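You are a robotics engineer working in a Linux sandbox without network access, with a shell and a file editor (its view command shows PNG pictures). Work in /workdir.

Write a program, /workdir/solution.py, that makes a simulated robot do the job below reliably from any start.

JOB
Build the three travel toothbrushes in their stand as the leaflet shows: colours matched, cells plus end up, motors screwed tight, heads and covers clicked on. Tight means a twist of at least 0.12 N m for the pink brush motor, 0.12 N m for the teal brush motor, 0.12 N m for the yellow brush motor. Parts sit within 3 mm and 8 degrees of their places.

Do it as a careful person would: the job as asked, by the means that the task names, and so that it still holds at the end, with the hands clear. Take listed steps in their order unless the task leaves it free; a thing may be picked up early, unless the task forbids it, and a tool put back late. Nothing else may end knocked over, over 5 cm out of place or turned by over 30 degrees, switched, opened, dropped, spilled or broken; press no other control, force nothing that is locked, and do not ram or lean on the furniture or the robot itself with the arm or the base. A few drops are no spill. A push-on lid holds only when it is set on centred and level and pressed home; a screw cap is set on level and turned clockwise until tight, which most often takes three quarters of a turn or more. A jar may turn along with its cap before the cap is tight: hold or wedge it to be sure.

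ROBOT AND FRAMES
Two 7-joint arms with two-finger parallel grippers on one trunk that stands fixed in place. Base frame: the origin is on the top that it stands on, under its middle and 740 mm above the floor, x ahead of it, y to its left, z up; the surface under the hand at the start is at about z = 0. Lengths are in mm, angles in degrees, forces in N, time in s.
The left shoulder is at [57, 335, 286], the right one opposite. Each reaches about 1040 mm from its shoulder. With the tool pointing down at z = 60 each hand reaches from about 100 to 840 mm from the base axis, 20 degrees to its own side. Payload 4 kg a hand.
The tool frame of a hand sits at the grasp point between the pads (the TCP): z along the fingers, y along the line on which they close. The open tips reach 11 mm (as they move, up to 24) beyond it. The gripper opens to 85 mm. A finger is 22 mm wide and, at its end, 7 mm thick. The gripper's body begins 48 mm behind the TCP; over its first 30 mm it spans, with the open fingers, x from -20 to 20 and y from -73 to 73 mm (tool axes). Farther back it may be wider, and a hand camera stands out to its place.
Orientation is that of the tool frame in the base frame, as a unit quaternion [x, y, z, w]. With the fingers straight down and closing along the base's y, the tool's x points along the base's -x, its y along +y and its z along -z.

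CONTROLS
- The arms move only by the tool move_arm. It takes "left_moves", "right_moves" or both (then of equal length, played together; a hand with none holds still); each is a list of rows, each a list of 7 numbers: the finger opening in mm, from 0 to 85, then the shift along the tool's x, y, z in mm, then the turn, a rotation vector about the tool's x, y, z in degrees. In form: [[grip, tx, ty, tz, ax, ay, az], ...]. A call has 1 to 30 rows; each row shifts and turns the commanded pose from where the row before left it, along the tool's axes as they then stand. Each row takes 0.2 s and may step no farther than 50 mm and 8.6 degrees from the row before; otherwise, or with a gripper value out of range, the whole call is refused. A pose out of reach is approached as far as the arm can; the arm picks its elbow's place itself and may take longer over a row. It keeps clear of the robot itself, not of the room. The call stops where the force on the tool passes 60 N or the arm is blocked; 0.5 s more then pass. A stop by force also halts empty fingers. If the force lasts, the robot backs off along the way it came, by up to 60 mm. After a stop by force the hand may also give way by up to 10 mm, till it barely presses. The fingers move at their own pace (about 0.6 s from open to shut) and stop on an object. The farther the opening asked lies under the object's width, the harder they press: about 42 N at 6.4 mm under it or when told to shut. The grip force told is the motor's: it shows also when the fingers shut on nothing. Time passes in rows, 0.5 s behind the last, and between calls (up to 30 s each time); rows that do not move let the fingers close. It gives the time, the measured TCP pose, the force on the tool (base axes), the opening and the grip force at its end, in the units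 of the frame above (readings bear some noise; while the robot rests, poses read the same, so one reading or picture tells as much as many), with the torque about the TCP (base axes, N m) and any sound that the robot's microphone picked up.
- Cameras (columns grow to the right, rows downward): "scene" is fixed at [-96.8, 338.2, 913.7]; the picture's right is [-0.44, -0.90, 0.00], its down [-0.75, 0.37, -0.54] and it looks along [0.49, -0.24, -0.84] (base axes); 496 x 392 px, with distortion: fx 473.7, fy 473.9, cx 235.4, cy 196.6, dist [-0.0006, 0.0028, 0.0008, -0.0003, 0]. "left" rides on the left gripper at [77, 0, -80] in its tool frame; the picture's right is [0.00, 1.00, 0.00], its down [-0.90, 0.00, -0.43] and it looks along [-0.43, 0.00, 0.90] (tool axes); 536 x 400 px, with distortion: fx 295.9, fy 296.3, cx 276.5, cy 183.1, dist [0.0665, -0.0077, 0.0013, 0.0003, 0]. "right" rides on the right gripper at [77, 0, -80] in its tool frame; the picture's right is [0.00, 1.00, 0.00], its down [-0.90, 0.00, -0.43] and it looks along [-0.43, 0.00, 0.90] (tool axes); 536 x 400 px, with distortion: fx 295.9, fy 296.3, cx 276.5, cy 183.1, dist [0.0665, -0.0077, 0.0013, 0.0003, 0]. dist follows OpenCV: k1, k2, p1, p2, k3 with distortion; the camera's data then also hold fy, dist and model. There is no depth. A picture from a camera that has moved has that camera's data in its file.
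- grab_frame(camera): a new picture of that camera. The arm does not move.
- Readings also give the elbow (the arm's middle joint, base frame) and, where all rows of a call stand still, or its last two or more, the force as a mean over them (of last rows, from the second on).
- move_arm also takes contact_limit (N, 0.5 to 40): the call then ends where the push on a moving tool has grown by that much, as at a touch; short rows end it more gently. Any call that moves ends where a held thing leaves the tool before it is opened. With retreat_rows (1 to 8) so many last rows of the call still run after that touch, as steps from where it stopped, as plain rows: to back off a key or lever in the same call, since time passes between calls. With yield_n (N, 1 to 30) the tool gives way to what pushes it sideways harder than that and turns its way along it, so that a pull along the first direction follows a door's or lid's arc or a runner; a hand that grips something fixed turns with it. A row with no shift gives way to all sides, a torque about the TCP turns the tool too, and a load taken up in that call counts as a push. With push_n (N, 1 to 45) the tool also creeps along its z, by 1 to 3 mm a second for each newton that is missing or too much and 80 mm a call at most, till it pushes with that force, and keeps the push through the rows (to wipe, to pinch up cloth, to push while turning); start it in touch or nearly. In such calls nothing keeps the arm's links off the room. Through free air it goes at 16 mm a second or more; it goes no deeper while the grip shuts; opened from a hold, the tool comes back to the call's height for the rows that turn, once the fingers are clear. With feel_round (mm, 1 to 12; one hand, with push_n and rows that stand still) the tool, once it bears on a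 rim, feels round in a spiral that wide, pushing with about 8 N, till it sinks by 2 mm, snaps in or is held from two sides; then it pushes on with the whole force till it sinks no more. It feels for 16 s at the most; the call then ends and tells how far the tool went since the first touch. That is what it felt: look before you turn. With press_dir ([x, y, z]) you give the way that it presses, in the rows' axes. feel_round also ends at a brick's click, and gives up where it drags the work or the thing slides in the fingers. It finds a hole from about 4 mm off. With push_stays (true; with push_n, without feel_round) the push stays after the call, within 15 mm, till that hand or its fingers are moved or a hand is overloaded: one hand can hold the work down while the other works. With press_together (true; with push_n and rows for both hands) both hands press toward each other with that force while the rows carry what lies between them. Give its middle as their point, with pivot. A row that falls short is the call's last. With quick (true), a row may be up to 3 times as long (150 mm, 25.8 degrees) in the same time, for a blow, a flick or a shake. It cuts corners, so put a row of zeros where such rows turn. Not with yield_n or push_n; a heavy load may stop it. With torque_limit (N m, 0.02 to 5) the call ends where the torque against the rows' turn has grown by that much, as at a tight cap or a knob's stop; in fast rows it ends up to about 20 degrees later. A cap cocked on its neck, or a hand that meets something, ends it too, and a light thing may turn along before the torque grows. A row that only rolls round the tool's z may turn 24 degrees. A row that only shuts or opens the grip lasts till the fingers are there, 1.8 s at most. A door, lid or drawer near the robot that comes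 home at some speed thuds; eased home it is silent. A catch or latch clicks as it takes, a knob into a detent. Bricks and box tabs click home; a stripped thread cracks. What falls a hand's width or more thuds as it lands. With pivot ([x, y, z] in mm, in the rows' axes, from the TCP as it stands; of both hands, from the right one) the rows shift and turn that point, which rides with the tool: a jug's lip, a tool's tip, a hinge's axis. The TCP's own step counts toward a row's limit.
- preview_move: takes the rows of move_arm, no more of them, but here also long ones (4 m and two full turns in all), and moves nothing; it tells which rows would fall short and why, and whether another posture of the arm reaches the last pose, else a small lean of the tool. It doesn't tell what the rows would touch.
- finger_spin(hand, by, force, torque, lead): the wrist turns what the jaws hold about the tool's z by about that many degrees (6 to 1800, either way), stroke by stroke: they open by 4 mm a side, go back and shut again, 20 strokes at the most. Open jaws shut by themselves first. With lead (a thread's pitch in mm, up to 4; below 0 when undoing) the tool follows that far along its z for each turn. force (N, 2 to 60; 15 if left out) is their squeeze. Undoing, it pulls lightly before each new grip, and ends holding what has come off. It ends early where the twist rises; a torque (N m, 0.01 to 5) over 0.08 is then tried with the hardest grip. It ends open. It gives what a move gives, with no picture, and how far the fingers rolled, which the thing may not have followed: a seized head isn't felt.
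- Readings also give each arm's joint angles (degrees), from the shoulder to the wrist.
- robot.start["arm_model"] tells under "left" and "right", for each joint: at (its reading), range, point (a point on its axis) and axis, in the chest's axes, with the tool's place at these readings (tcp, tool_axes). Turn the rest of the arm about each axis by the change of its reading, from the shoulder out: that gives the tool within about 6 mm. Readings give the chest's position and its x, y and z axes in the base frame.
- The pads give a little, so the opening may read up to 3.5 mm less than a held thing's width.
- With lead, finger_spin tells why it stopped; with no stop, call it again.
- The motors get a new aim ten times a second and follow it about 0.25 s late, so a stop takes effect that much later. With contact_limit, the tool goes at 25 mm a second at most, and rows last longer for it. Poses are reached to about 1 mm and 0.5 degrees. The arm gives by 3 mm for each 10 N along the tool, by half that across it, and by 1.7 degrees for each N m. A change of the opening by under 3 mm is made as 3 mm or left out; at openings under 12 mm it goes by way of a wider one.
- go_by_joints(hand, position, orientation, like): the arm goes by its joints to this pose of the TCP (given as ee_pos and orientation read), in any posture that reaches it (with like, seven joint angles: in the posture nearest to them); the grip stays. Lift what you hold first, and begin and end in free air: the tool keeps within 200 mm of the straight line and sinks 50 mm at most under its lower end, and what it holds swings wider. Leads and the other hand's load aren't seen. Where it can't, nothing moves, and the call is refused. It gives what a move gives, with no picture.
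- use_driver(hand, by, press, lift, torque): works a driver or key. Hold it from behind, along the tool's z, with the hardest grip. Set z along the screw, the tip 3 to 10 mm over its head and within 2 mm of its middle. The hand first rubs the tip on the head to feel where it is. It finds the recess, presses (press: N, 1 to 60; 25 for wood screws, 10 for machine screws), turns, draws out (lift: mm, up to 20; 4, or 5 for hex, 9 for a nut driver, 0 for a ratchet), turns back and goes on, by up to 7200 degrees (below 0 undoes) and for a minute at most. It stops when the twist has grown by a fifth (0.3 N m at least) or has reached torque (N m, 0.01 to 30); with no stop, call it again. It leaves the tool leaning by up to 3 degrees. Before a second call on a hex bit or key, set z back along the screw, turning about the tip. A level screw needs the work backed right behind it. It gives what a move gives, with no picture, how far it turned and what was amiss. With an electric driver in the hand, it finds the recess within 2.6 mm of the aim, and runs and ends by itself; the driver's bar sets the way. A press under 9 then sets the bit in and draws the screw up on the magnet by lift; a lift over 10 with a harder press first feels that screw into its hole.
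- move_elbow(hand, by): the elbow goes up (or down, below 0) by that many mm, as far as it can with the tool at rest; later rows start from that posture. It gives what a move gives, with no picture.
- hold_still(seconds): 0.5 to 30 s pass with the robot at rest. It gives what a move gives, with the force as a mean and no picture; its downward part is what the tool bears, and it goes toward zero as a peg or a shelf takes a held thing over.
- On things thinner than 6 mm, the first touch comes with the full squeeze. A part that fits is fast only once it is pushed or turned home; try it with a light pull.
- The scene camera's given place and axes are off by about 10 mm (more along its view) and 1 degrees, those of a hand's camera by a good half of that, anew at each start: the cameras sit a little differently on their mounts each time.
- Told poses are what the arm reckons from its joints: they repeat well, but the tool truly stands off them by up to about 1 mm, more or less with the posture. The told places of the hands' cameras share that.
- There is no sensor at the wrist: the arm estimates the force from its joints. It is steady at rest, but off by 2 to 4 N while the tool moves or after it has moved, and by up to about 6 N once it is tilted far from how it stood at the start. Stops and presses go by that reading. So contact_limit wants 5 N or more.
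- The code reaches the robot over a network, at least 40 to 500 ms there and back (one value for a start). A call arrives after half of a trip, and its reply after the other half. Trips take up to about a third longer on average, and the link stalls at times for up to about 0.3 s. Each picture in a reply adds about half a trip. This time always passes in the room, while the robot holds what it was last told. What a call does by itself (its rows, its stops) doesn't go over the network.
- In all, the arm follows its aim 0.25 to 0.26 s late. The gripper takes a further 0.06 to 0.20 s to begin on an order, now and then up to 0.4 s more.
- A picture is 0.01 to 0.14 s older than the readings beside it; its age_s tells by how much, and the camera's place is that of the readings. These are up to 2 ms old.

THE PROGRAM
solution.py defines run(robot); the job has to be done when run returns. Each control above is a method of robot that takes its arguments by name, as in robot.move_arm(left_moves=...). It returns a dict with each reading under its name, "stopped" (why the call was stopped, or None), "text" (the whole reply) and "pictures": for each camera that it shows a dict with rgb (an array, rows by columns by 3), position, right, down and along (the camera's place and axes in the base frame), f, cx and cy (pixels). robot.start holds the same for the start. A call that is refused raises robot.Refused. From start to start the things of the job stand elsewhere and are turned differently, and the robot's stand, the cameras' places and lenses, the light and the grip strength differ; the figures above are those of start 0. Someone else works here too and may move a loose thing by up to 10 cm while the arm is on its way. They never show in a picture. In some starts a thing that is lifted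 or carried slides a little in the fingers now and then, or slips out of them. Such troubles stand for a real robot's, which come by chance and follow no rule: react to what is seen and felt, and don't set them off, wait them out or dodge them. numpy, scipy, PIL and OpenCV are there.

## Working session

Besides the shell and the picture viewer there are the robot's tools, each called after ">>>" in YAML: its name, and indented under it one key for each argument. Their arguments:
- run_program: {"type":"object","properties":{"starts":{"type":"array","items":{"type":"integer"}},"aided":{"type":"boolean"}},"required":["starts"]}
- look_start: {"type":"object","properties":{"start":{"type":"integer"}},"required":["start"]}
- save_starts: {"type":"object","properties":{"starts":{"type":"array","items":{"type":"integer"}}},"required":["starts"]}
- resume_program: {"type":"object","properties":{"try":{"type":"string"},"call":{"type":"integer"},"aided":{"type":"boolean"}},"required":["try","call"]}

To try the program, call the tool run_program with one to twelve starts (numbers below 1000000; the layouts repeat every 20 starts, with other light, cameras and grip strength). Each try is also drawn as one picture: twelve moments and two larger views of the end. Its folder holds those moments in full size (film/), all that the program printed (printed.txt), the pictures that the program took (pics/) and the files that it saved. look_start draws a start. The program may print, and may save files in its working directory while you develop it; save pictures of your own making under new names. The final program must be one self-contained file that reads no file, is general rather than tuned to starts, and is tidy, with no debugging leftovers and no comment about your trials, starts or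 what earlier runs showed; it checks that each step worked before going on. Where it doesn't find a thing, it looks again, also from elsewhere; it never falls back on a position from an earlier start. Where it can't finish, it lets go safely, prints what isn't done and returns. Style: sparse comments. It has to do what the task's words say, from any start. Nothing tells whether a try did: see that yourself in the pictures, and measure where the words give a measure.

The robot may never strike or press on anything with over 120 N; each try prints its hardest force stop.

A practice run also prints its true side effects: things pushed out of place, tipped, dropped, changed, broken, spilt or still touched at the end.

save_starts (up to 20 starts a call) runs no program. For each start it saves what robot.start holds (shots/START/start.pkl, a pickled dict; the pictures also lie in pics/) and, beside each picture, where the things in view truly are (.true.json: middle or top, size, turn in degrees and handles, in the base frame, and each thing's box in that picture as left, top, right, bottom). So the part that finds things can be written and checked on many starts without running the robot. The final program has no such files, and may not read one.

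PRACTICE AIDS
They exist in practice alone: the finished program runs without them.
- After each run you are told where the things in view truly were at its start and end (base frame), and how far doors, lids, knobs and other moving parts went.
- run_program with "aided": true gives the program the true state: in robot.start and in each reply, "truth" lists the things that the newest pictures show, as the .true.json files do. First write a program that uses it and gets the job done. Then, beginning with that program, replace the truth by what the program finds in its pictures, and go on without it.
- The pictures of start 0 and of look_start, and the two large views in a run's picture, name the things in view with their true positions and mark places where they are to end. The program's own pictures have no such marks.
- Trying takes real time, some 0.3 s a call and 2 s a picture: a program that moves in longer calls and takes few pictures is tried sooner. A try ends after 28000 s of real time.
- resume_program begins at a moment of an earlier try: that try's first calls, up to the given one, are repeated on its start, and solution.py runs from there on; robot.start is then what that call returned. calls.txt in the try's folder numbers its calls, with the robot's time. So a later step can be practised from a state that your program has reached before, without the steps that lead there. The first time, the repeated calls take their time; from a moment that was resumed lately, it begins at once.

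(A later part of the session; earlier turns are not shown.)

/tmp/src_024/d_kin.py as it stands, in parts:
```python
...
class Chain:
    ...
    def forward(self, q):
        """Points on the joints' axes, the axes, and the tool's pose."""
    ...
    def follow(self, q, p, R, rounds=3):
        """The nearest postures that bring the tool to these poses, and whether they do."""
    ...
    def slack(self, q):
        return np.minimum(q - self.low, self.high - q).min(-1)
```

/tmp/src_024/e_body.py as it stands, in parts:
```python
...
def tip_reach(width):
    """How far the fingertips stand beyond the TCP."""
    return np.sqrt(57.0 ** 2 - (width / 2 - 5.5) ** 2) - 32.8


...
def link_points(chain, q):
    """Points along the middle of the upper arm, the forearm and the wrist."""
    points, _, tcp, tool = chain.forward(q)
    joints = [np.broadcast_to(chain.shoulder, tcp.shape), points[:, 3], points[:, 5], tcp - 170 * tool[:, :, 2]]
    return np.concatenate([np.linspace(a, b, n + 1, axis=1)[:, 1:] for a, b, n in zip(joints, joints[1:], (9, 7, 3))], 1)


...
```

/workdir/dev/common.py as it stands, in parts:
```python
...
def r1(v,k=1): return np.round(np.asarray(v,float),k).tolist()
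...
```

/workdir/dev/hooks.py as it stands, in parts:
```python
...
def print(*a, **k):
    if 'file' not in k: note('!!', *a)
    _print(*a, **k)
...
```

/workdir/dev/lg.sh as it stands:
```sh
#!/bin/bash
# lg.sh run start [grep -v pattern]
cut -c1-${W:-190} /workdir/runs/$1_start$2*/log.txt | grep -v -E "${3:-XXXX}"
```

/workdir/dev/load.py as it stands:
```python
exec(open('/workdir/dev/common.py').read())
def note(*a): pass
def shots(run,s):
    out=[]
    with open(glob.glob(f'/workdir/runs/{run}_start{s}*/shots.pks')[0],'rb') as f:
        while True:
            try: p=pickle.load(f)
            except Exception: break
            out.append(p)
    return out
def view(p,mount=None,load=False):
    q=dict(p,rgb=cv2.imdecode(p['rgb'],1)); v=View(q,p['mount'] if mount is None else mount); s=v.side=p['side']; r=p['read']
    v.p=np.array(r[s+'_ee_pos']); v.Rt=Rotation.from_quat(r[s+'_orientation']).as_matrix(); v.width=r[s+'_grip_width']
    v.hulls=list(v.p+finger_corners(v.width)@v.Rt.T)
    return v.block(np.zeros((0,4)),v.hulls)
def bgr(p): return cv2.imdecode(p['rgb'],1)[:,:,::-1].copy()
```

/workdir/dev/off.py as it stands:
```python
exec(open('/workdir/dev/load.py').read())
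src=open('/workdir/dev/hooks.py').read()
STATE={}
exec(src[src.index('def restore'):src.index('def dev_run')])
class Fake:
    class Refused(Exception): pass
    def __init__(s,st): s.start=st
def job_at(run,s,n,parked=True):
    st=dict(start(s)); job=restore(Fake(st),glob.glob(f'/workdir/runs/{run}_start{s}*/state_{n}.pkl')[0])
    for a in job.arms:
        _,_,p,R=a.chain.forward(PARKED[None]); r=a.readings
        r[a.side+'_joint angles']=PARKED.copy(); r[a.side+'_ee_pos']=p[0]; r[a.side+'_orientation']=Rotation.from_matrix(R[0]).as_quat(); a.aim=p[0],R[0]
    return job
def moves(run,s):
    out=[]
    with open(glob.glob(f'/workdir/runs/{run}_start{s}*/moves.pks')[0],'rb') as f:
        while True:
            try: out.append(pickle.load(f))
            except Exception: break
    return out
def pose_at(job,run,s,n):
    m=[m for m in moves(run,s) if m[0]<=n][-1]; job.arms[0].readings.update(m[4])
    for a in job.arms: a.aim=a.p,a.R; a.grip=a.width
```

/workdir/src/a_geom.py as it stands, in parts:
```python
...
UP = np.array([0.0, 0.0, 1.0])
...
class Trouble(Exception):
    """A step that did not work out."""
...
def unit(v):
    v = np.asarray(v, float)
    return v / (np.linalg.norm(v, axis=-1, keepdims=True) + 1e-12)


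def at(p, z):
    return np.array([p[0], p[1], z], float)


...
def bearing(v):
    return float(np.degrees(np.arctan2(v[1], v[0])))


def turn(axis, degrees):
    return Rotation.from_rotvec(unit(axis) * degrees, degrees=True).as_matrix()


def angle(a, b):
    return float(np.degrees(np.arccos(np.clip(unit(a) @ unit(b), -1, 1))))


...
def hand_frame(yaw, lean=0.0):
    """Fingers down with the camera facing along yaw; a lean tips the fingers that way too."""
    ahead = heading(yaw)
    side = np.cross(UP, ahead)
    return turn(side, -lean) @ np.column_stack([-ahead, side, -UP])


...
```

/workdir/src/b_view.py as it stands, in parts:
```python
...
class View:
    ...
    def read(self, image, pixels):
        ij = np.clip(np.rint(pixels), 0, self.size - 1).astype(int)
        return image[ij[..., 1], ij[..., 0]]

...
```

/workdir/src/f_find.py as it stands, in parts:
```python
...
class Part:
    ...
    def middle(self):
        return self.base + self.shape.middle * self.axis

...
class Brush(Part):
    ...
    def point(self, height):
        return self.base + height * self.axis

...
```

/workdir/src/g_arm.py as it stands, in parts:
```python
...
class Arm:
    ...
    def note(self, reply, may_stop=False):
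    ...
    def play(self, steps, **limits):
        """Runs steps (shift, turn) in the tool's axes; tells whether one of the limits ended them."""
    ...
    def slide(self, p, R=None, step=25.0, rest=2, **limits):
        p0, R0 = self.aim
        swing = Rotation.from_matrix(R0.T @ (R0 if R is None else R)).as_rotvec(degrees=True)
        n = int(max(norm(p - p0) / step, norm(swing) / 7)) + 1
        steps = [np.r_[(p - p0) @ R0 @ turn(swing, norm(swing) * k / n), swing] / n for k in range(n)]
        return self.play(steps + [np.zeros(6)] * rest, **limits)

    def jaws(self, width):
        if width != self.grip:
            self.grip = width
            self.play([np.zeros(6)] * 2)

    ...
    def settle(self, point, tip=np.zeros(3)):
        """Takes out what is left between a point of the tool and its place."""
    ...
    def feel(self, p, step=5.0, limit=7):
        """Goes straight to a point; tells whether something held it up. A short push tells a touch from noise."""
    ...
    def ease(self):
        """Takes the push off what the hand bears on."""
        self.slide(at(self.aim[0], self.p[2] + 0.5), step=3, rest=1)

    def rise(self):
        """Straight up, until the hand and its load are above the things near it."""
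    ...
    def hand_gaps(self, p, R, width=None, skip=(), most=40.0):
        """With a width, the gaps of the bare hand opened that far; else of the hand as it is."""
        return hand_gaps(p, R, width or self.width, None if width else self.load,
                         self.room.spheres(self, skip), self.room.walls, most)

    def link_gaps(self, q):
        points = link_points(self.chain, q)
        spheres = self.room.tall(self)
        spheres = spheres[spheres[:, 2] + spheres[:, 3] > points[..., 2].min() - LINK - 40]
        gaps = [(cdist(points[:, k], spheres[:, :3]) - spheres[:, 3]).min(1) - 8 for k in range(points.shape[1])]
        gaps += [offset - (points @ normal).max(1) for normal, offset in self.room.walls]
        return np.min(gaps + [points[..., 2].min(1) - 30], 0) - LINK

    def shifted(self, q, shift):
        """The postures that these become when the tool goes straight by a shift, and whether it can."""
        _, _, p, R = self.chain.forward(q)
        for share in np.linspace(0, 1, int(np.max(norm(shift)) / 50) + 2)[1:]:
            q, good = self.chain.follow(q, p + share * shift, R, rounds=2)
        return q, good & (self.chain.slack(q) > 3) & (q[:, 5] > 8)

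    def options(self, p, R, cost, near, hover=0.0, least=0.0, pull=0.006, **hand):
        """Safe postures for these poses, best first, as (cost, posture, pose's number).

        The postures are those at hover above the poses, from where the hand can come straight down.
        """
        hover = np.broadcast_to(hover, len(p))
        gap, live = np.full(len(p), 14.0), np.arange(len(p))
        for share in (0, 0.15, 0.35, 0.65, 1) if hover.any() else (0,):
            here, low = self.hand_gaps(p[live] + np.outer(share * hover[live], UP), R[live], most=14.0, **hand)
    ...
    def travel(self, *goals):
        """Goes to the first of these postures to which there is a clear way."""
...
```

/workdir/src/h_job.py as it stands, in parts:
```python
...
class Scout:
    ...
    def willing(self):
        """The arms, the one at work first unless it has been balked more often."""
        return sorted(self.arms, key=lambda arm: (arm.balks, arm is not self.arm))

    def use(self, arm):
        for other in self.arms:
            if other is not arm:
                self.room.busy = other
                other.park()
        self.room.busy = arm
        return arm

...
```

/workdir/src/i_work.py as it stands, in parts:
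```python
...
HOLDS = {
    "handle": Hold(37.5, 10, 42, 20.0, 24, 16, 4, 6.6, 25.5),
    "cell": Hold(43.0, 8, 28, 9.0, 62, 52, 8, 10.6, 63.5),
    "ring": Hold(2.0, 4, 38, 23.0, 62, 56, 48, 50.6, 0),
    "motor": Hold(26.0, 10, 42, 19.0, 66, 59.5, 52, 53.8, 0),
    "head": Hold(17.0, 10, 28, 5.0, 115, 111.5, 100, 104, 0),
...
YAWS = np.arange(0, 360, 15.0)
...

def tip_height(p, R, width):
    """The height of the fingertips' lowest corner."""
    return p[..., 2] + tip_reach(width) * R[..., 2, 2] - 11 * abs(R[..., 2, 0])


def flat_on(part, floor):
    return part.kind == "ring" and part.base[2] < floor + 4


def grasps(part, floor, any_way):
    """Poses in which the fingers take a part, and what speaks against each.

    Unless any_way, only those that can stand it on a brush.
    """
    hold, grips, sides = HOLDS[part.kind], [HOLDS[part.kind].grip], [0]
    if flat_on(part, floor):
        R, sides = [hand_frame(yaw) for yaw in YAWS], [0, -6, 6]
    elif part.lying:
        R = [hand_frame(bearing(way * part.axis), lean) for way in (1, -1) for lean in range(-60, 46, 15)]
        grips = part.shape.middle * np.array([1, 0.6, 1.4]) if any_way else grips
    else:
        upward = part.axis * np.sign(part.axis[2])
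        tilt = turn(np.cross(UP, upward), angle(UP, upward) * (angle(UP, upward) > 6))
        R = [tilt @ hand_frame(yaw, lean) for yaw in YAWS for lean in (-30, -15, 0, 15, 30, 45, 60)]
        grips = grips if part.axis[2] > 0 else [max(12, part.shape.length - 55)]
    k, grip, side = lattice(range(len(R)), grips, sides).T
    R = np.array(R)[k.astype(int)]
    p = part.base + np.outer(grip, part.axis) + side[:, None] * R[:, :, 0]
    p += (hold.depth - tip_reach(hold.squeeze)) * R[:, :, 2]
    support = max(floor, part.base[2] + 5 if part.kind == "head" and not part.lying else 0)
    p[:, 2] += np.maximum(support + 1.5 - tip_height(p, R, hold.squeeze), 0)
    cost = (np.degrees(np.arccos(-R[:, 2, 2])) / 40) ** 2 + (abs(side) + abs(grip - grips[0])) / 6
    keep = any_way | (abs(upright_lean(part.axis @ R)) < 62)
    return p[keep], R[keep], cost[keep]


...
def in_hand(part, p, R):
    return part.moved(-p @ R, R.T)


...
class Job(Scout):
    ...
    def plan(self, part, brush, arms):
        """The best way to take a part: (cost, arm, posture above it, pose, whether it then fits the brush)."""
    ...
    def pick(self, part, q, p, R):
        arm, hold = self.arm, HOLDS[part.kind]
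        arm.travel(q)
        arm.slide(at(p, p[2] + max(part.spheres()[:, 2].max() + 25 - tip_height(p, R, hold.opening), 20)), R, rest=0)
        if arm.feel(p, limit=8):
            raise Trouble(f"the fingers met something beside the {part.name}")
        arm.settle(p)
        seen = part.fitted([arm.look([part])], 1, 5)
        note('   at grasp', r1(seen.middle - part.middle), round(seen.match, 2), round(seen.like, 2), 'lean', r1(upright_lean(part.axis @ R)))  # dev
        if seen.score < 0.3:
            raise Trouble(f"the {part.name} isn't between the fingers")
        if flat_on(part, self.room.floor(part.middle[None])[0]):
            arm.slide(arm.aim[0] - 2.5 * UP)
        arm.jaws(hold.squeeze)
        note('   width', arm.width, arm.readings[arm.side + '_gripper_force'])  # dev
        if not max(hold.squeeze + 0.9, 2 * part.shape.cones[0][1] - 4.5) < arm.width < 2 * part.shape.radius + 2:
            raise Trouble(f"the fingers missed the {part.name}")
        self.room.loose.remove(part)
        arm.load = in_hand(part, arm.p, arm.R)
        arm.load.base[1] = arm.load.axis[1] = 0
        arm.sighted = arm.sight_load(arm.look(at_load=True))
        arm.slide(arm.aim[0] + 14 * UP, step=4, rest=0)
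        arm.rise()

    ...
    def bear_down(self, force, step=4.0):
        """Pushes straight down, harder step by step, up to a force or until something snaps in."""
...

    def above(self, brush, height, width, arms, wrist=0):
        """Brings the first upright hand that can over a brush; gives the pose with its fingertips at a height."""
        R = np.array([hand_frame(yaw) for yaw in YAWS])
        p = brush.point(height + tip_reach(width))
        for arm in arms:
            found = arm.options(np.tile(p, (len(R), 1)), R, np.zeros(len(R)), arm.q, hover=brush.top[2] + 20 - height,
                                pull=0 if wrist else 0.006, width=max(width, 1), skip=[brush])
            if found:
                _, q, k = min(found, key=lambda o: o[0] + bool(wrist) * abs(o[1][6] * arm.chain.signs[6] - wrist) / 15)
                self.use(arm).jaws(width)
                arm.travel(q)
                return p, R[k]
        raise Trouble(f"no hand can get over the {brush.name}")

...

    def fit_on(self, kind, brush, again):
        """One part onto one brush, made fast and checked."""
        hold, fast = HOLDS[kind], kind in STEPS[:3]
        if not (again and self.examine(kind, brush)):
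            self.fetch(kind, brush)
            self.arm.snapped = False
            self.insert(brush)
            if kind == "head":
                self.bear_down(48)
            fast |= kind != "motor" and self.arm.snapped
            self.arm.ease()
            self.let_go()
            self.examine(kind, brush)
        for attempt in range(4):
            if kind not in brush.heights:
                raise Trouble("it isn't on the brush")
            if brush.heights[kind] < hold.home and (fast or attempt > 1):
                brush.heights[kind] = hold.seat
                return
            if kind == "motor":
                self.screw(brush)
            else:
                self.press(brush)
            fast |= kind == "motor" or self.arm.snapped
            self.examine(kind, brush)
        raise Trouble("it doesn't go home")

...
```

>>> run_program:
  starts: [0]
  aided: true

```text
start 0: the program ran to its end; ended at 135 s after 23 calls; force stops 0; side effects: none; picture: runs/027_start0/film.png
truly, at the start (base frame, mm): stone toothbrush stand middle [438.0, 73.0, 12.0], turned -4.0 degrees; pink brush handle middle [448.0, -1.0, 29.0], turned -146.0 degrees; battery cell middle [650.0, 126.0, 25.0], turned -49.0 degrees; black seal ring middle [718.0, 16.0, 19.0], turned 180.0 degrees; teal brush handle middle [481.0, -85.0, 29.0], turned 86.0 degrees; battery cell middle [646.0, -23.0, 33.0], turned 38.0 degrees; black seal ring middle [660.0, 16.0, 19.0], turned 180.0 degrees; yellow brush handle middle [748.0, 95.0, 29.0], turned 164.0 degrees; battery cell middle [589.0, 147.0, 25.0], turned -99.0 degrees; black seal ring middle [602.0, 16.0, 19.0], turned 180.0 degrees; pink brush motor middle [221.0, 206.0, 13.0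], turned 139.0 degrees; pink brush head middle [174.0, 29.0, 42.0], turned -173.0 degrees; pink brush cover middle [320.0, -32.0, 13.0], turned 78.0 degrees; teal brush motor middle [111.0, 159.0, 13.0], turned -26.0 degrees; teal brush head middle [117.0, 22.0, 42.0], turned -173.0 degrees; teal brush cover middle [406.0, -56.0, 13.0], turned -7.0 degrees
truly, at the end (base frame, mm): stone toothbrush stand middle [438.0, 73.0, 12.0], turned -4.0 degrees; pink brush handle middle [448.0, -1.0, 29.0], turned -146.0 degrees; battery cell middle [650.0, 126.0, 25.0], turned -49.0 degrees; black seal ring middle [718.0, 16.0, 19.0], turned 180.0 degrees; teal brush handle middle [481.0, -85.0, 29.0], turned 86.0 degrees; battery cell middle [646.0, -23.0, 33.0], turned 38.0 degrees; black seal ring middle [660.0, 16.0, 19.0], turned 180.0 degrees; yellow brush handle middle [748.0, 95.0, 29.0], turned 164.0 degrees; battery cell middle [589.0, 147.0, 25.0], turned -99.0 degrees; black seal ring middle [602.0, 16.0, 19.0], turned 180.0 degrees; pink brush motor middle [221.0, 206.0, 13.0], turned 139.0 degrees; pink brush head middle [174.0, 29.0, 42.0], turned -173.0 degrees; pink brush cover middle [320.0, -32.0, 13.0], turned 78.0 degrees; teal brush motor middle [111.0, 159.0, 13.0], turned -26.0 degrees; teal brush head middle [117.0, 22.0, 42.0], turned -173.0 degrees; teal brush cover middle [406.0, -56.0, 13.0], turned -7.0 degrees
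18 [26.0, 13.0, -1.0, 74.0, 0.0, 92.0, -71.0] [-15.0, 25.0, -67.0, 72.0, 23.0, 97.0, 88.0] pred [7.0, 15.0, -27.0, 73.0, 7.0, 93.0, 102.0] 3.6
18 [-15.0, 25.0, -67.0, 72.0, 23.0, 97.0, 88.0] [68.0, 18.0, 61.0, 76.0, -16.0, 95.0, -54.0] pred [6.0, 15.0, -27.0, 73.0, 7.0, 93.0, -78.0] 3.3
18 [68.0, 18.0, 61.0, 76.0, -16.0, 95.0, -54.0] [-13.0, 23.0, -63.0, 72.0, 21.0, 96.0, 90.0] pred [46.0, 14.0, 27.0, 75.0, -6.0, 93.0, 115.0] 3.3
12 [26.0, 14.0, -0.0, 74.0, 0.0, 93.0, -71.0] [6.0, 15.0, -27.0, 73.0, 7.0, 93.0, 103.0] pred [6.0, 15.0, -27.0, 73.0, 7.0, 93.0, 102.0] 3.8
12 [6.0, 15.0, -27.0, 73.0, 7.0, 93.0, 103.0] [32.0, 13.0, 8.0, 74.0, -2.0, 92.0, -69.0] pred [26.0, 13.0, -0.0, 74.0, 0.0, 93.0, -71.0] 3.7
12 [32.0, 13.0, 8.0, 74.0, -2.0, 92.0, -69.0] [8.0, 15.0, -24.0, 73.0, 6.0, 93.0, 103.0] pred [13.0, 14.0, -17.0, 74.0, 4.0, 92.0, 105.0] 3.8
9 [27.0, 13.0, 2.0, 74.0, -0.0, 93.0, -70.0] [8.0, 15.0, -25.0, 74.0, 6.0, 93.0, 103.0] pred [9.0, 15.0, -24.0, 73.0, 6.0, 93.0, 104.0] 4.6
9 [8.0, 15.0, -25.0, 74.0, 6.0, 93.0, 103.0] [27.0, 13.0, 1.0, 74.0, -0.0, 93.0, -70.0] pred [27.0, 13.0, 1.0, 74.0, -0.0, 92.0, -70.0] 4.7
9 [27.0, 13.0, 1.0, 74.0, -0.0, 93.0, -70.0] [7.0, 15.0, -26.0, 74.0, 6.0, 93.0, 103.0] pred [8.0, 15.0, -25.0, 73.0, 6.0, 93.0, 103.0] 4.6
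6 [26.0, 13.0, 1.0, 74.0, -0.0, 93.0, -70.0] [7.0, 15.0, -26.0, 74.0, 7.0, 93.0, 103.0] pred [7.0, 15.0, -26.0, 73.0, 6.0, 93.0, 103.0] 6.6
6 [7.0, 15.0, -26.0, 74.0, 7.0, 93.0, 103.0] [26.0, 14.0, 0.0, 74.0, -0.0, 93.0, -70.0] pred [26.0, 13.0, 0.0, 74.0, 0.0, 92.0, -71.0] 6.7
6 [26.0, 14.0, 0.0, 74.0, -0.0, 93.0, -70.0] [7.0, 15.0, -27.0, 73.0, 7.0, 93.0, 103.0] pred [7.0, 15.0, -27.0, 73.0, 7.0, 93.0, 103.0] 6.6
4 [26.0, 13.0, 0.0, 74.0, -0.0, 93.0, -71.0] [7.0, 15.0, -26.0, 73.0, 7.0, 93.0, 103.0] pred [7.0, 15.0, -26.0, 73.0, 7.0, 93.0, 103.0] 10.4
4 [7.0, 15.0, -26.0, 73.0, 7.0, 93.0, 103.0] [26.0, 13.0, 0.0, 74.0, -0.0, 92.0, -70.0] pred [26.0, 13.0, 0.0, 74.0, -0.0, 92.0, -71.0] 10.3
4 [26.0, 13.0, 0.0, 74.0, -0.0, 92.0, -70.0] [7.0, 15.0, -27.0, 73.0, 7.0, 93.0, 103.0] pred [7.0, 15.0, -26.0, 73.0, 7.0, 93.0, 103.0] 10.3
```

```bash
cd /workdir; cat dev/ed.py; cp -r src /tmp/src_026; cat > /tmp/e1.py <<'E'
exec(open('/workdir/dev/ed.py').read())
import re
def rep(path, a, b):
    s=open(path).read(); assert s.count(a)==1,(s.count(a),a); open(path,'w').write(s.replace(a,b))
def cut(path, a, b, new):
    s=open(path).read(); i=s.index(a); j=s.index(b,i); open(path,'w').write(s[:i]+new+s[j:])
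W='/workdir/src/i_work.py'; G='/workdir/src/g_arm.py'
rep(G,'''    def options(self, p, R, cost''','''    def can_roll(self, q, roll, **hand):
        """Whether there is room in these postures to roll the tool by an angle."""
        _, _, p, R = self.chain.forward(q)
        free = np.ones(len(q), bool)
        for _ in range(roll // 15):
            R = R @ turn(UP, 15)
            q, good = self.chain.follow(q, p, R, rounds=2)
            free &= good & (self.chain.slack(q) > 15) & (self.link_gaps(q) > 10)
            free &= self.hand_gaps(p, R, most=5.0, **hand)[0] > 2
        return free

    def options(self, p, R, cost''')
cut(W,'    def above(self','    def fit_on(self','''    def above(self, brush, height, width, rolls=(0,)):
        """Brings an upright hand over a brush.

        Gives its pose with the fingertips at a height, and the first of these rolls that it has room for there.
        """
        R = np.array([hand_frame(yaw) for yaw in YAWS])
        p, hover = brush.point(height + tip_reach(width)), brush.top[2] + 20 - height
        hand = dict(width=max(width, 1), skip=[brush])
        for roll, arm in itertools.product(rolls, self.willing()):
            found = arm.options(np.tile(p, (len(R), 1)), R, np.zeros(len(R)), arm.q, hover, pull=0.002, **hand)
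            if found:
                down, _ = arm.shifted(np.array([option[1] for option in found]), -hover * UP)
                for _, q, k in itertools.compress(found, arm.can_roll(down, roll, **hand)):
                    self.use(arm).jaws(width)
                    arm.travel(q)
                    return p, R[k], roll
        raise Trouble(f"no hand can get over the {brush.name}")

    def press(self, brush):
        """Pushes the brush's top part home with the shut fingertips."""
        p, R, _ = self.above(brush, brush.top[2] + 6, 0.0)
        arm = self.arm
        arm.snapped = False
        arm.slide(p, R, step=10, rest=1)
        arm.settle(p)
        if arm.slide(arm.aim[0] - 15 * UP, step=2.5, contact_limit=7):
            self.bear_down(48)
        arm.ease()
        arm.rise()
        arm.jaws(HOLDS["cover"].opening)

    def screw(self, brush):
        """Turns the motor a full turn further than its thread is long.

        The hand presses down meanwhile, so that the handle slips in its socket only well past tight.
        It rolls slowly, as the elbow would swing out otherwise.
        """
        hold = HOLDS["motor"]
        p, R, roll = self.above(brush, hold.seat + 20, hold.opening, rolls=(180, 90, 45))
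        arm, stroke = self.arm, np.array([[0, 0, 0, 0, 0, 9.0]] * (roll // 9))
        arm.slide(at(p, arm.aim[0][2]), R, rest=0)
        if arm.feel(p, limit=8):
            raise Trouble("the fingers met something beside the motor")
        for _ in range(3 * 360 // roll):
            arm.settle(p)
            arm.jaws(hold.squeeze)
            if not 22 < arm.width < 28:
                raise Trouble("the fingers missed the motor")
            arm.snapped = False
            self.bear_down(20, step=8)
            height = arm.p[2]  # dev
            q = arm.q  # dev
            try:
                arm.play(np.vstack([stroke, np.zeros(6)]))
            except Balk:
                arm.jaws(hold.opening)
                arm.slide(p, R)
                raise
            note('   stroke', r1(q, 0), r1(arm.q, 0), 'links', r1(arm.link_gaps(np.array([q, arm.q]))), 'sunk', r1(height - arm.p[2], 2), r1(arm.force), r1(arm.moment[2], 2))  # dev
            arm.ease()
            arm.jaws(hold.opening)
            arm.play(-stroke)
        arm.rise()

''')
cut(W,'def tip_height','def flat_on','''def tip_height(p, R, width):
    """The height of the fingertips' lowest corner."""
    return p[..., 2] + tip_reach(width) * R[..., 2, 2] - abs(R[..., 2, :2]) @ (11, width / 2 + 8)


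''')
rep(W,'''        R = [hand_frame(bearing(way * part.axis), lean) for way in (1, -1) for lean in range(-60, 46, 15)]
''','''        askew = (0, -12, 12) if any_way else (0,)
        R = [turn(part.axis, roll) @ hand_frame(bearing(way * part.axis) + skew, lean)
             for way, lean, skew, roll in itertools.product((1, -1), range(-60, 46, 15), askew, askew)]
''')
rep(W,'''    p[:, 2] += np.maximum(support + 1.5 - tip_height(p, R, hold.squeeze), 0)
    cost = (np.degrees(np.arccos(-R[:, 2, 2])) / 40) ** 2 + (abs(side) + abs(grip - grips[0])) / 6
''','''    lowest = np.minimum(tip_height(p, R, hold.squeeze), tip_height(p, R, hold.opening))
    p[:, 2] += np.maximum(support + 1.5 - lowest, 0)
    cost = (np.degrees(np.arccos(-R[:, 2, 2])) / 40) ** 2 + (abs(side) + abs(grip - grips[0])) / 6
    cost += 8 * part.lying * (abs(R[:, 2, 1]) + abs(R[:, :, 1] @ part.axis))
''')
rep(W,'''        arm.load = in_hand(part, arm.p, arm.R)
        arm.load.base[1] = arm.load.axis[1] = 0
''','''        arm.load = in_hand(part, arm.p, arm.R)
        arm.load.base[1], arm.load.axis = 0, unit(arm.load.axis * (1, 0, 1))
''')
E
python3 /tmp/e1.py; cat dev/common.py; cat > /tmp/t35.py <<'E'
exec(open('/workdir/dev/off.py').read())
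job=job_at('026',19,1162); room=job.room
part=[p for p in room.loose if p.name=='teal cover'][0]
t=time.time(); c,arm,q,pose,fits=job.plan(part,room.brushes[0],job.arms); print(time.time()-t,c,arm and arm.side,q,pose,fits)
if arm: print(arm.hand_gaps(pose[0][None],pose[1][None],40,[part]),arm.link_gaps(q[None]))
job=job_at('026',15,718); b=job.room.brushes[2]; b.heights['motor']=55
for a in job.arms: a.travel=lambda *g:print('travel',np.round(g[0])); a.jaws=lambda w:None
for k in (0,1):
  job.room.busy=job.arms[k]
  for b in job.room.brushes:
    t=time.time(); p,R,roll=job.above(b,72,42,rolls=(180,90,45)); print(k,b.name,job.arm.side,bearing(-R[:,0]),roll,time.time()-t); job.room.busy=job.arms[k]
E
python3 /tmp/t35.py
```

```text
def sub(f,a,b):
    f='/workdir/src/'+f; s=open(f).read(); assert s.count(a)==1,(f,s.count(a),a); open(f,'w').write(s.replace(a,b))
def between(f,a,b,new):
    f='/workdir/src/'+f; s=open(f).read(); assert s.count(a)==1,(f,a); i=s.index(a); j=s.index(b,i+len(a)) if b else len(s); open(f,'w').write(s[:i]+new+s[j:])
import pickle,time,json,glob,sys,os
sys.path.insert(0,'/workdir/dev')
for f in sorted(glob.glob('/workdir/src/*.py')): exec(compile(open(f).read(),f,'exec'))
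from sheet import sheet
def start(s): return pickle.load(open(f'/workdir/shots/{s}/start.pkl','rb'))
def r1(v,k=1): return np.round(np.asarray(v,float),k).tolist()
def pic(f):
    d=json.load(open(f[:-4]+'.json')); d['rgb']=cv2.imread(f)[:,:,::-1].copy(); return d
def truth(s):
    seen={}
    for c in ['scene','left','right']:
        for t in json.load(open(f'/workdir/shots/{s}/pics/000_{c}.true.json'))['things']: seen[(t['name'],tuple(t['centre']))]=t
    return list(seen.values())
0.36036109924316406 23.46486750465156 left [ 70.56728052  47.64860636 -19.1068126   80.5435013  -12.24883455
  73.15609535 153.91306137] (array([   4.32373519, -131.17124956,   31.61262003]), array([[-0.46190988,  0.76224945, -0.45344796],
       [ 0.7401181 ,  0.61299465,  0.276519  ],
       [ 0.48873762, -0.20787818, -0.84730289]])) False
(array([7.74321747]), array([1.5])) [37.39585385]
travel [71. 45. -0. 67.  0. 68. 94.]
0 teal brush right -14.999999999999996 180 0.5662882328033447
travel [64. 47. -0. 63.  0. 70. 86.]
0 yellow brush right -30.00000000000003 180 0.9862091541290283
travel [78. 45. -0. 67.  0. 69. -3.]
0 pink brush right -105.0 180 0.6089980602264404
travel [71. 45. -0. 67.  0. 68. 94.]
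1 teal brush right -14.999999999999996 180 0.5262365341186523
travel [64. 47. -0. 63.  0. 70. 86.]
1 yellow brush right -30.00000000000003 180 0.5006284713745117
travel [78. 45. -0. 67.  0. 69. -3.]
1 pink brush right -105.0 180 0.645254373550415
```

```bash
cd /workdir; W=170 dev/lg.sh 026 19 'push' | sed -n '/== cell yellow/,/== cell pink/p' | head -70; for s in 16 17 18 9 10 11 15 19; do echo -n "$s: "; grep -h " insert " runs/026_start$s/log.txt | awk '{printf "%s ", substr($3,1,2)}'; echo; done
```

```text
[762|73|374] == cell yellow brush
[762|75|374]   plan cell left 0.7 True
[790|75|383]    refind cell [716.5, 67.1, 24.5] [0.0, 0.01, 1.0] 0.88 0.85
[796|76|387]    at grasp [-0.3, 0.1, 0.0] 0.96 0.84 lean -0.4
[798|76|388]    width 14.1 20.8
[818|77|399]    measure yellow brush [310.5, -2.2, 61.5] [0.9, -0.6] 1.0 243
[823|77|403]    load [1.7, -0.2, -0.5, 0.0, 1.6, -0.0, 0.1] amount 0.38 match 0.7 0.67 86 width 14.1
[829|77|408]    TRUE load off (tool) [0.7, -0.2, 0.4] tilt 3 vs 1.1
[829|77|408]    TRUE [('cell', [-0.0, 0.5], 65.0, 3, -141.0), ('handle', [-0.1, -0.1], 4.0, 0, 108.0)]
[832|77|410]    felt [310.9, -2.9, 121.6] [0.8, -0.5, -0.2] [1.9, 0.7, 6.1]
[832|77|410]    insert cell (0, 0) height 62.1 [1.9, 0.7, 6.1]
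[851|79|420]    measure yellow brush [310.3, -2.3, 61.5] [0.8, -0.7] 1.0 243
[856|79|424]    load [2.4, -0.4, -0.8, 0.1, 3.0, -0.0, 0.1] amount 0.51 match 0.7 0.71 86 width 14.1
[862|79|429]    TRUE load off (tool) [1.2, 0.2, 0.9] tilt 4 vs 1.0
[862|79|429]    TRUE [('cell', [1.3, -0.3], 66.0, 4, -155.0), ('handle', [0.1, -0.0], 4.0, 0, 108.0)]
[866|79|431]    felt [311.7, -3.7, 121.7] [0.4, -0.3, -0.3] [2.6, -0.3, 5.7]
[866|79|431]    insert cell (0, 0) height 62.1 [2.6, -0.3, 5.7]
[871|79|437]    TRUE load off (tool) [1.0, 0.1, 0.6] tilt 4 vs 1.5
[871|79|437]    TRUE [('cell', [0.3, -0.3], 66.0, 4, -155.0), ('handle', [0.1, -0.0], 4.0, 0, 108.0)]
[875|79|439]    felt [310.6, -3.6, 121.1] [0.2, -0.5, -0.2] [1.0, -0.2, 7.0]
[875|79|439]    insert cell (1.3, 0) height 61.6 [1.0, -0.2, 7.0]
[878|79|443]    TRUE load off (tool) [2.2, 0.3, 0.2] tilt 7 vs 0.9
[878|79|443]    TRUE [('cell', [3.3, 0.7], 66.0, 7, -155.0), ('handle', [0.1, -0.0], 4.0, 0, 107.0)]
[882|79|445]    felt [312.8, -2.9, 121.9] [0.4, -0.3, -0.2] [1.8, -0.4, 5.8]
[882|79|445]    insert cell (-1.3, 0) height 62.4 [1.8, -0.4, 5.8]
[884|79|448]    TRUE load off (tool) [2.3, -0.1, 0.2] tilt 7 vs 1.0
[884|79|448]    TRUE [('cell', [2.3, -0.3], 65.0, 7, -155.0), ('handle', [0.1, -0.0], 4.0, 0, 107.0)]
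[888|79|450]    felt [311.5, -3.9, 121.5] [0.2, -0.2, -0.2] [2.3, 0.0, 5.9]
[888|79|450]    insert cell (0, 1.1) height 62.0 [2.3, 0.0, 5.9]
[894|79|456]    TRUE load off (tool) [2.0, -0.6, -0.0] tilt 7 vs 1.5
[894|79|456]    TRUE [('cell', [2.3, 1.7], 66.0, 7, -155.0), ('handle', [0.1, -0.0], 4.0, 0, 107.0)]
[897|79|458]    felt [312.1, -2.3, 121.5] [-0.2, -0.5, -0.2] [1.5, 0.3, 6.3]
[897|79|458]    insert cell (0, -1.1) height 62.0 [1.5, 0.3, 6.3]
[900|79|461]    TRUE load off (tool) [2.1, -0.0, 0.7] tilt 7 vs 0.9
[900|79|461]    TRUE [('cell', [-0.7, -0.3], 66.0, 7, -154.0), ('handle', [0.1, -0.0], 4.0, 0, 106.0)]
[903|79|463]    felt [308.7, -4.4, 120.5] [-0.1, 0.5, -0.2] [0.4, -0.6, 3.5]
[903|79|463]    insert cell (2.6, 0) height 61.0 [0.4, -0.6, 3.5]
[907|79|467]    TRUE load off (tool) [3.0, -0.4, -0.0] tilt 9 vs 0.9
[907|79|467]    TRUE [('cell', [5.3, 1.7], 66.0, 9, -154.0), ('handle', [-0.9, -0.0], 4.0, 0, 107.0)]
[910|79|469]    felt [314.1, -2.5, 121.8] [0.0, 0.1, -0.2] [2.3, -0.2, 5.6]
[910|79|469]    insert cell (-2.6, 0) height 62.3 [2.3, -0.2, 5.6]
[912|79|470] !! yellow brush, cell: the cell doesn't go in
[912|79|470] 
[914|80|472]    set down 0.3 [520.0, 120.0, 59.6]
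[924|80|477]    felt [520.3, 120.3, 59.9] [0.2, -0.1, 0.0] [1.3, -0.4, 4.9]
[938|81|486]    measure yellow brush [309.7, -2.0, 61.6] [-0.2, -0.5] 1.0 244
[938|81|486]    cell [0.0, 0.0] 0
[938|81|486]    TRUE [('handle', [-0.8, -0.2], 4.0, 0, 107.0)]
[938|83|486]   plan cell left 0.2 True
[957|84|495]    refind cell [525.5, 125.4, 24.7] [0.0, 0.0, 1.0] 0.94 0.81
[963|84|499]    at grasp [0.3, -0.5, 0.0] 0.9 0.83 lean 0.0
[965|84|500]    width 14.1 20.5
[984|85|511]    measure yellow brush [309.7, -2.1, 61.6] [-0.2, -0.6] 1.0 244
[989|86|515]    load [-0.2, -0.2, 0.5, 0.1, -0.1, 0.0, 0.0] amount 0.08 match 0.68 0.71 84 width 14.1
[994|86|520]    TRUE load off (tool) [-0.4, 0.3, -0.2] tilt 0 vs 0.6
[994|86|520]    TRUE [('cell', [-0.6, 0.4], 67.0, 0, -155.0), ('handle', [-0.8, -0.2], 4.0, 0, 107.0)]
[999|86|521]    insert cell (0, 0) height 28.2 [2.1, -0.7, -0.6]
[1012|86|530]    measure yellow brush [309.6, -2.2, 61.4] [-0.3, -0.6] 0.95 244
[1012|86|530]    cell [1.01, 0.47] 0
[1012|86|530]    TRUE [('cell', [0.3, -0.1], 8.0, 0, -154.0), ('handle', [-0.7, -0.1], 4.0, 0, 107.0)]
[1012|86|530] checkpoint 530
[1012|86|530] == cell pink brush
16: ha ha ha ce ce ce ri ri ri mo mo mo he he he co co co 
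17: ha ha ha ce ce ce ri ri ri mo mo mo he he he co co co 
18: ha ha ha ce ce ce ri ri ri mo mo mo he he he co co co 
9: ha ha ha ce ce ce ri ri ri mo mo mo he he he co co co 
10: ha ha ha ce ce ce ri ri ri mo mo mo he he he co co co 
11: ha ha ha ce ce ce ri ri ri mo mo mo he he he co co co 
15: ha ha ha ce ce ce ri ri ri mo mo mo 
19: ha ha ha ha ce ce ce ce ce ce ce ce ce ce ce ri ri ri mo mo mo he he he 
```

```bash
cd /workdir; for s in 16 17 18 9 10 11 15 19; do echo "== $s"; grep -h '!!' runs/026_start$s/log.txt | grep -v '!! $' | cut -c1-130 | head -12; done
```

```text
== 16
[451|46|235] !! teal brush, cell: the part slipped out of the fingers
[1020|90|574] !! teal brush, motor: the teal motor isn't between the fingers
[1330|103|735] !! yellow brush, motor: the part slipped out of the fingers
[2261|141|1292] !! yellow brush, cover: the part slipped out of the fingers
[2526|153|1431] !! pink brush, cover: the part slipped out of the fingers
[2805|165|1586] !! DONE
== 17
[713|57|326] !! yellow brush, cell: the part slipped out of the fingers
[1204|92|563] !! teal brush, motor: the teal motor isn't between the fingers
[2592|131|1249] !! DONE
== 18
[304|38|148] !! yellow brush, handle: the part slipped out of the fingers
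[945|93|522] !! pink brush, ring: the ring has slid in the fingers
[1089|101|609] !! teal brush, motor: the right hand doesn't get to its place
[2201|143|1270] !! pink brush, cover: the part slipped out of the fingers
[2416|150|1385] !! DONE
== 9
[2228|129|1242] !! DONE
== 10
[995|79|582] !! yellow brush, motor: the yellow motor isn't between the fingers
[1256|88|720] !! pink brush, motor: the part slipped out of the fingers
[1787|116|1026] !! teal brush, cover: the left arm finds no clear way
[2142|127|1235] !! DONE
== 11
[526|52|271] !! yellow brush, cell: the part slipped out of the fingers
[1278|95|672] !! yellow brush, motor: the yellow motor isn't between the fingers
[1303|96|688] !! yellow brush, motor: the yellow motor isn't where it was
[2401|141|1317] !! DONE
== 15
[1303|82|783] !! pink brush, motor: the right arm fell short
[1307|82|786] !! pink brush, motor: the right arm fell short
[1308|82|788] !! pink brush, motor: the right arm fell short
[1310|82|790] !! pink brush, motor: the right arm fell short
[1312|82|792] !! pink brush, motor: the right arm fell short
[1314|82|794] !! pink brush, motor: the right arm fell short
[1316|82|796] !! pink brush, motor: the right arm fell short
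[1316|82|796] !! Traceback (most recent call last):
[1317|82|798] !! The right arm stays where it is: the right arm fell short
== 19
[399|41|186] !! pink brush, handle: the part slipped out of the fingers
[912|79|470] !! yellow brush, cell: the cell doesn't go in
[2119|138|1169] !! teal brush, cover: the teal cover is out of the hands' reach
[2142|141|1182] !! teal brush, cover: the teal cover is out of the hands' reach
[2164|144|1195] !! teal brush, cover: the teal cover is out of the hands' reach
[2187|148|1208] !! teal brush, cover: the teal cover is out of the hands' reach
[2209|151|1221] !! teal brush, cover: the teal cover is out of the hands' reach
[2232|154|1234] !! teal brush, cover: the teal cover is out of the hands' reach
[2255|158|1247] !! teal brush, cover: the teal cover is out of the hands' reach
[2255|158|1247] !! Traceback (most recent call last):
```

```bash
cd /workdir; cat > /tmp/t36.py <<'E'
exec(open('/workdir/dev/off.py').read())
for m in moves('026',18):
    if 603<=m[0]<=611:
        n,name,kw,a,b,_=m
        rows=kw.get('right_moves')
        print(n,name,rows and (len(rows),np.round(rows[0],1).tolist()),b['right_joint angles'],b['right_ee_pos'],b['right_contact_force'],b['right_orientation'],b.get('stopped'), kw.get('position'))
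E
python3 /tmp/t36.py; sed -n '/== motor teal/,/== motor yellow/p' runs/026_start18/log.txt | grep -v -E 'stroke|push' | cut -c1-200 | head -24
```

```text
603 move_arm (1, [19.0, 0.0, 0.0, 0.0, 0.0, 0.0, 0.0]) [58.6, 45.0, 19.2, 70.5, -27.0, 76.0, -49.9] [364.8, 128.6, 157.7] [0.6, 0.7, -2.5] [0.983, -0.129, -0.129, -0.017] None None
605 go_by_joints None [29.4, 60.5, -0.2, 59.0, -48.0, 97.2, -49.2] [386.4, 118.7, 179.8] [2.5, -1.2, -0.4] [0.84, -0.225, -0.476, -0.128] None [386.3291843809734, 118.6760357838219, 179.84822137525111]
606 go_by_joints None [29.3, 64.6, -0.3, 59.7, -47.5, 93.9, -45.6] [387.0, 118.5, 130.3] [0.4, 1.6, 1.6] [0.841, -0.225, -0.476, -0.128] None [386.32925160533296, 118.6760795200484, 129.84822856782944]
607 move_arm (2, [19.0, 7.4, -0.8, 5.0, -0.3, 0.4, 0.6]) [29.7, 65.2, -0.1, 59.5, -47.2, 93.3, -45.7] [386.3, 119.3, 121.0] [0.2, -1.6, 0.1] [0.842, -0.227, -0.473, -0.123] None None
609 move_arm (4, [19.0, 4.9, 0.0, 2.9, 0.0, -0.0, -0.0]) [29.4, 66.4, -0.4, 58.9, -47.4, 93.4, -45.0] [386.7, 119.9, 114.3] [0.2, -3.9, 17.7] [0.84, -0.224, -0.478, -0.126] None None
610 move_arm (5, [19.0, -2.3, 0.0, -1.4, -0.0, -0.0, -0.0]) [29.6, 65.9, -0.3, 59.4, -47.1, 92.8, -45.4] [386.4, 119.6, 114.5] [1.0, -2.1, 1.0] [0.842, -0.227, -0.473, -0.123] None None
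611 move_arm (3, [19.0, -11.4, 0.2, -7.0, 0.0, -0.0, -0.0]) [29.5, 62.3, -0.6, 59.3, -47.0, 95.2, -48.2] [386.2, 119.6, 155.2] [0.5, 0.0, 0.0] [0.843, -0.228, -0.472, -0.123] None None
[1039|98|581] == motor teal brush
[1039|98|581]   plan teal motor right 3.4 True
[1054|99|588]    refind teal motor [260.8, 261.8, 13.3] [-0.09, -1.0, 0.02] 0.7 0.88
[1065|99|593]    at grasp [-0.1, -0.4, -0.3] 0.73 0.95 lean 59.0
[1067|99|594]    width 25.5 28.4
[1082|100|604]    measure teal brush [373.5, 126.2, 61.7] [-0.0, 0.8] 0.87 251
[1087|101|608]    load [0.3, -0.3, 0.1, -0.0, -1.2, 0.0, -0.0] amount 0.15 match 0.7 0.52 102 width 25.5
[1089|101|609] !! teal brush, motor: the right hand doesn't get to its place
[1089|101|609] 
[1092|103|611]    set down 3.2 [587.6, 200.0, 27.8]
[1120|103|628]    measure teal brush [373.3, 125.5, 115.0] [-0.3, -0.2] 0.99 191
[1120|103|628]    gauge motor 53.6 0.15 132
[1120|103|628]    TRUE [('handle', [0.2, 0.3], 4.0, 0, -120.0), ('cell', [0.2, -0.7], 8.0, 0, -172.0), ('ring', [-0.7, 0.4], 48.0, 0, -135.0)]
[1120|104|628]   plan teal motor right 3.0 True
[1146|104|634]    refind teal motor [601.2, 201.7, 13.0] [1.0, -0.0, -0.01] 0.96 0.89
[1146|105|634]   plan teal motor right 20.4 False
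[1173|105|640]    refind teal motor [601.1, 201.7, 12.9] [1.0, 0.0, -0.02] 0.96 0.89
[1186|105|648]    at grasp [-0.2, 0.3, -0.1] 0.87 0.94 lean -106.0
[1188|105|649]    width 25.2 26.9
[1191|111|652]    set down 3.4 [403.5, 278.0, 27.7]
[1216|112|660]   plan teal motor right 3.3 True
[1233|112|667]    refind teal motor [399.6, 279.0, 12.7] [-0.87, 0.5, 0.0] 0.98 0.91
[1242|112|673]    at grasp [-0.8, 0.2, -0.1] 0.75 0.93 lean 59.9
[1243|112|674]    width 25.5 27.7
```

```bash
cd /workdir; cat > /tmp/t37.py <<'E'
exec(open('/workdir/dev/off.py').read())
S=[p for p in shots('026',18) if 594<=p['n']<=628]
print([(p['n'],p['stack'][:2],p['side']) for p in S])
sel=[p for p in S if p['n'] in (604,608)]+S[-2:]
cv2.imwrite('/tmp/o.png',np.vstack([np.hstack([cv2.resize(bgr(p),None,fx=1.4,fy=1.4) for p in sel[k:k+2]]) for k in (0,2)]))
p=[p for p in S if p['n']==608][0]
print(p['load'])
for t in p['truth']: print(t['name'],t['centre'],t['tilt'],t['foot_top_z'])
job=job_at('026',18,581); pose_at(job,'026',18,609); a=job.arms[1]; job.room.busy=a
print(a.p,a.R.round(2), a.link_gaps(a.q[None]), a.hand_gaps(a.p[None],a.R[None],26,[job.room.brushes[0]]))
print(link_points(a.chain,a.q[None]).round(0)[0][8:])
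print([(q.name,q.middle.round(0).tolist()) for q in job.room.loose])
E
python3 /tmp/t37.py
```

```text
[(595, ['pick', 'fetch'], 'right'), (601, ['inspect', 'locate'], 'right'), (604, ['inspect', 'locate'], 'right'), (608, ['check_load', 'insert'], 'right'), (625, ['inspect', 'locate'], 'right'), (628, ['inspect', 'locate'], 'right')]
('motor', 'teal', array([20.5114868 ,  0.        , 29.61647972]), array([-0.85658541,  0.        , -0.51600525]))
stone toothbrush stand [374.0, 126.0, 12.0] 0 [0.0, 24.0]
pink brush handle [304.0, 131.0, 33.0] 0 [4.0, 62.0]
battery cell [304.0, 131.0, 33.0] 0 [8.0, 58.0]
black seal ring [305.0, 131.0, 50.0] 0 [48.0, 52.0]
teal brush handle [374.0, 126.0, 33.0] 0 [4.0, 62.0]
battery cell [444.0, 120.0, 33.0] 0 [8.0, 58.0]
black seal ring [444.0, 120.0, 50.0] 0 [48.0, 52.0]
yellow brush handle [444.0, 120.0, 33.0] 0 [4.0, 62.0]
battery cell [374.0, 125.0, 33.0] 0 [8.0, 58.0]
black seal ring [373.0, 126.0, 50.0] 0 [48.0, 52.0]
pink brush motor [-26.0, 109.0, 13.0] 90 [0.0, 26.0]
pink brush head [146.0, -44.0, 42.0] 0 [8.0, 76.0]
pink brush cover [302.0, 7.0, 13.0] 90 [0.0, 26.0]
teal brush motor [374.0, 127.0, 96.0] 178 [64.0, 128.0]
teal brush head [88.0, -46.0, 42.0] 0 [8.0, 76.0]
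teal brush cover [345.0, -92.0, 13.0] 90 [0.0, 26.0]
[386.7 119.9 114.3] [[ 0.44 -0.5  -0.75]
 [-0.26 -0.87  0.43]
 [-0.86  0.   -0.51]] [40.44879656] (array([39.1302948]), array([58.42413512]))
[[ 398. -145.  454.]
 [ 430. -126.  428.]
 [ 461. -107.  402.]
 [ 492.  -88.  377.]
 [ 524.  -69.  351.]
 [ 555.  -50.  325.]
 [ 587.  -31.  299.]
 [ 618.  -12.  273.]
 [ 583.    8.  249.]
 [ 548.   28.  225.]
 [ 514.   47.  202.]]
[('pink motor', [-19.0, 99.0, 13.0]), ('yellow motor', [500.0, 5.0, 14.0]), ('teal motor', [261.0, 261.0, 14.0]), ('yellow cover', [91.0, 150.0, 14.0]), ('pink head', [146.0, -44.0, 28.0]), ('pink cover', [302.0, 7.0, 14.0]), ('teal head', [88.0, -46.0, 28.0]), ('yellow head', [204.0, -42.0, 28.0]), ('teal cover', [345.0, -92.0, 14.0])]
```

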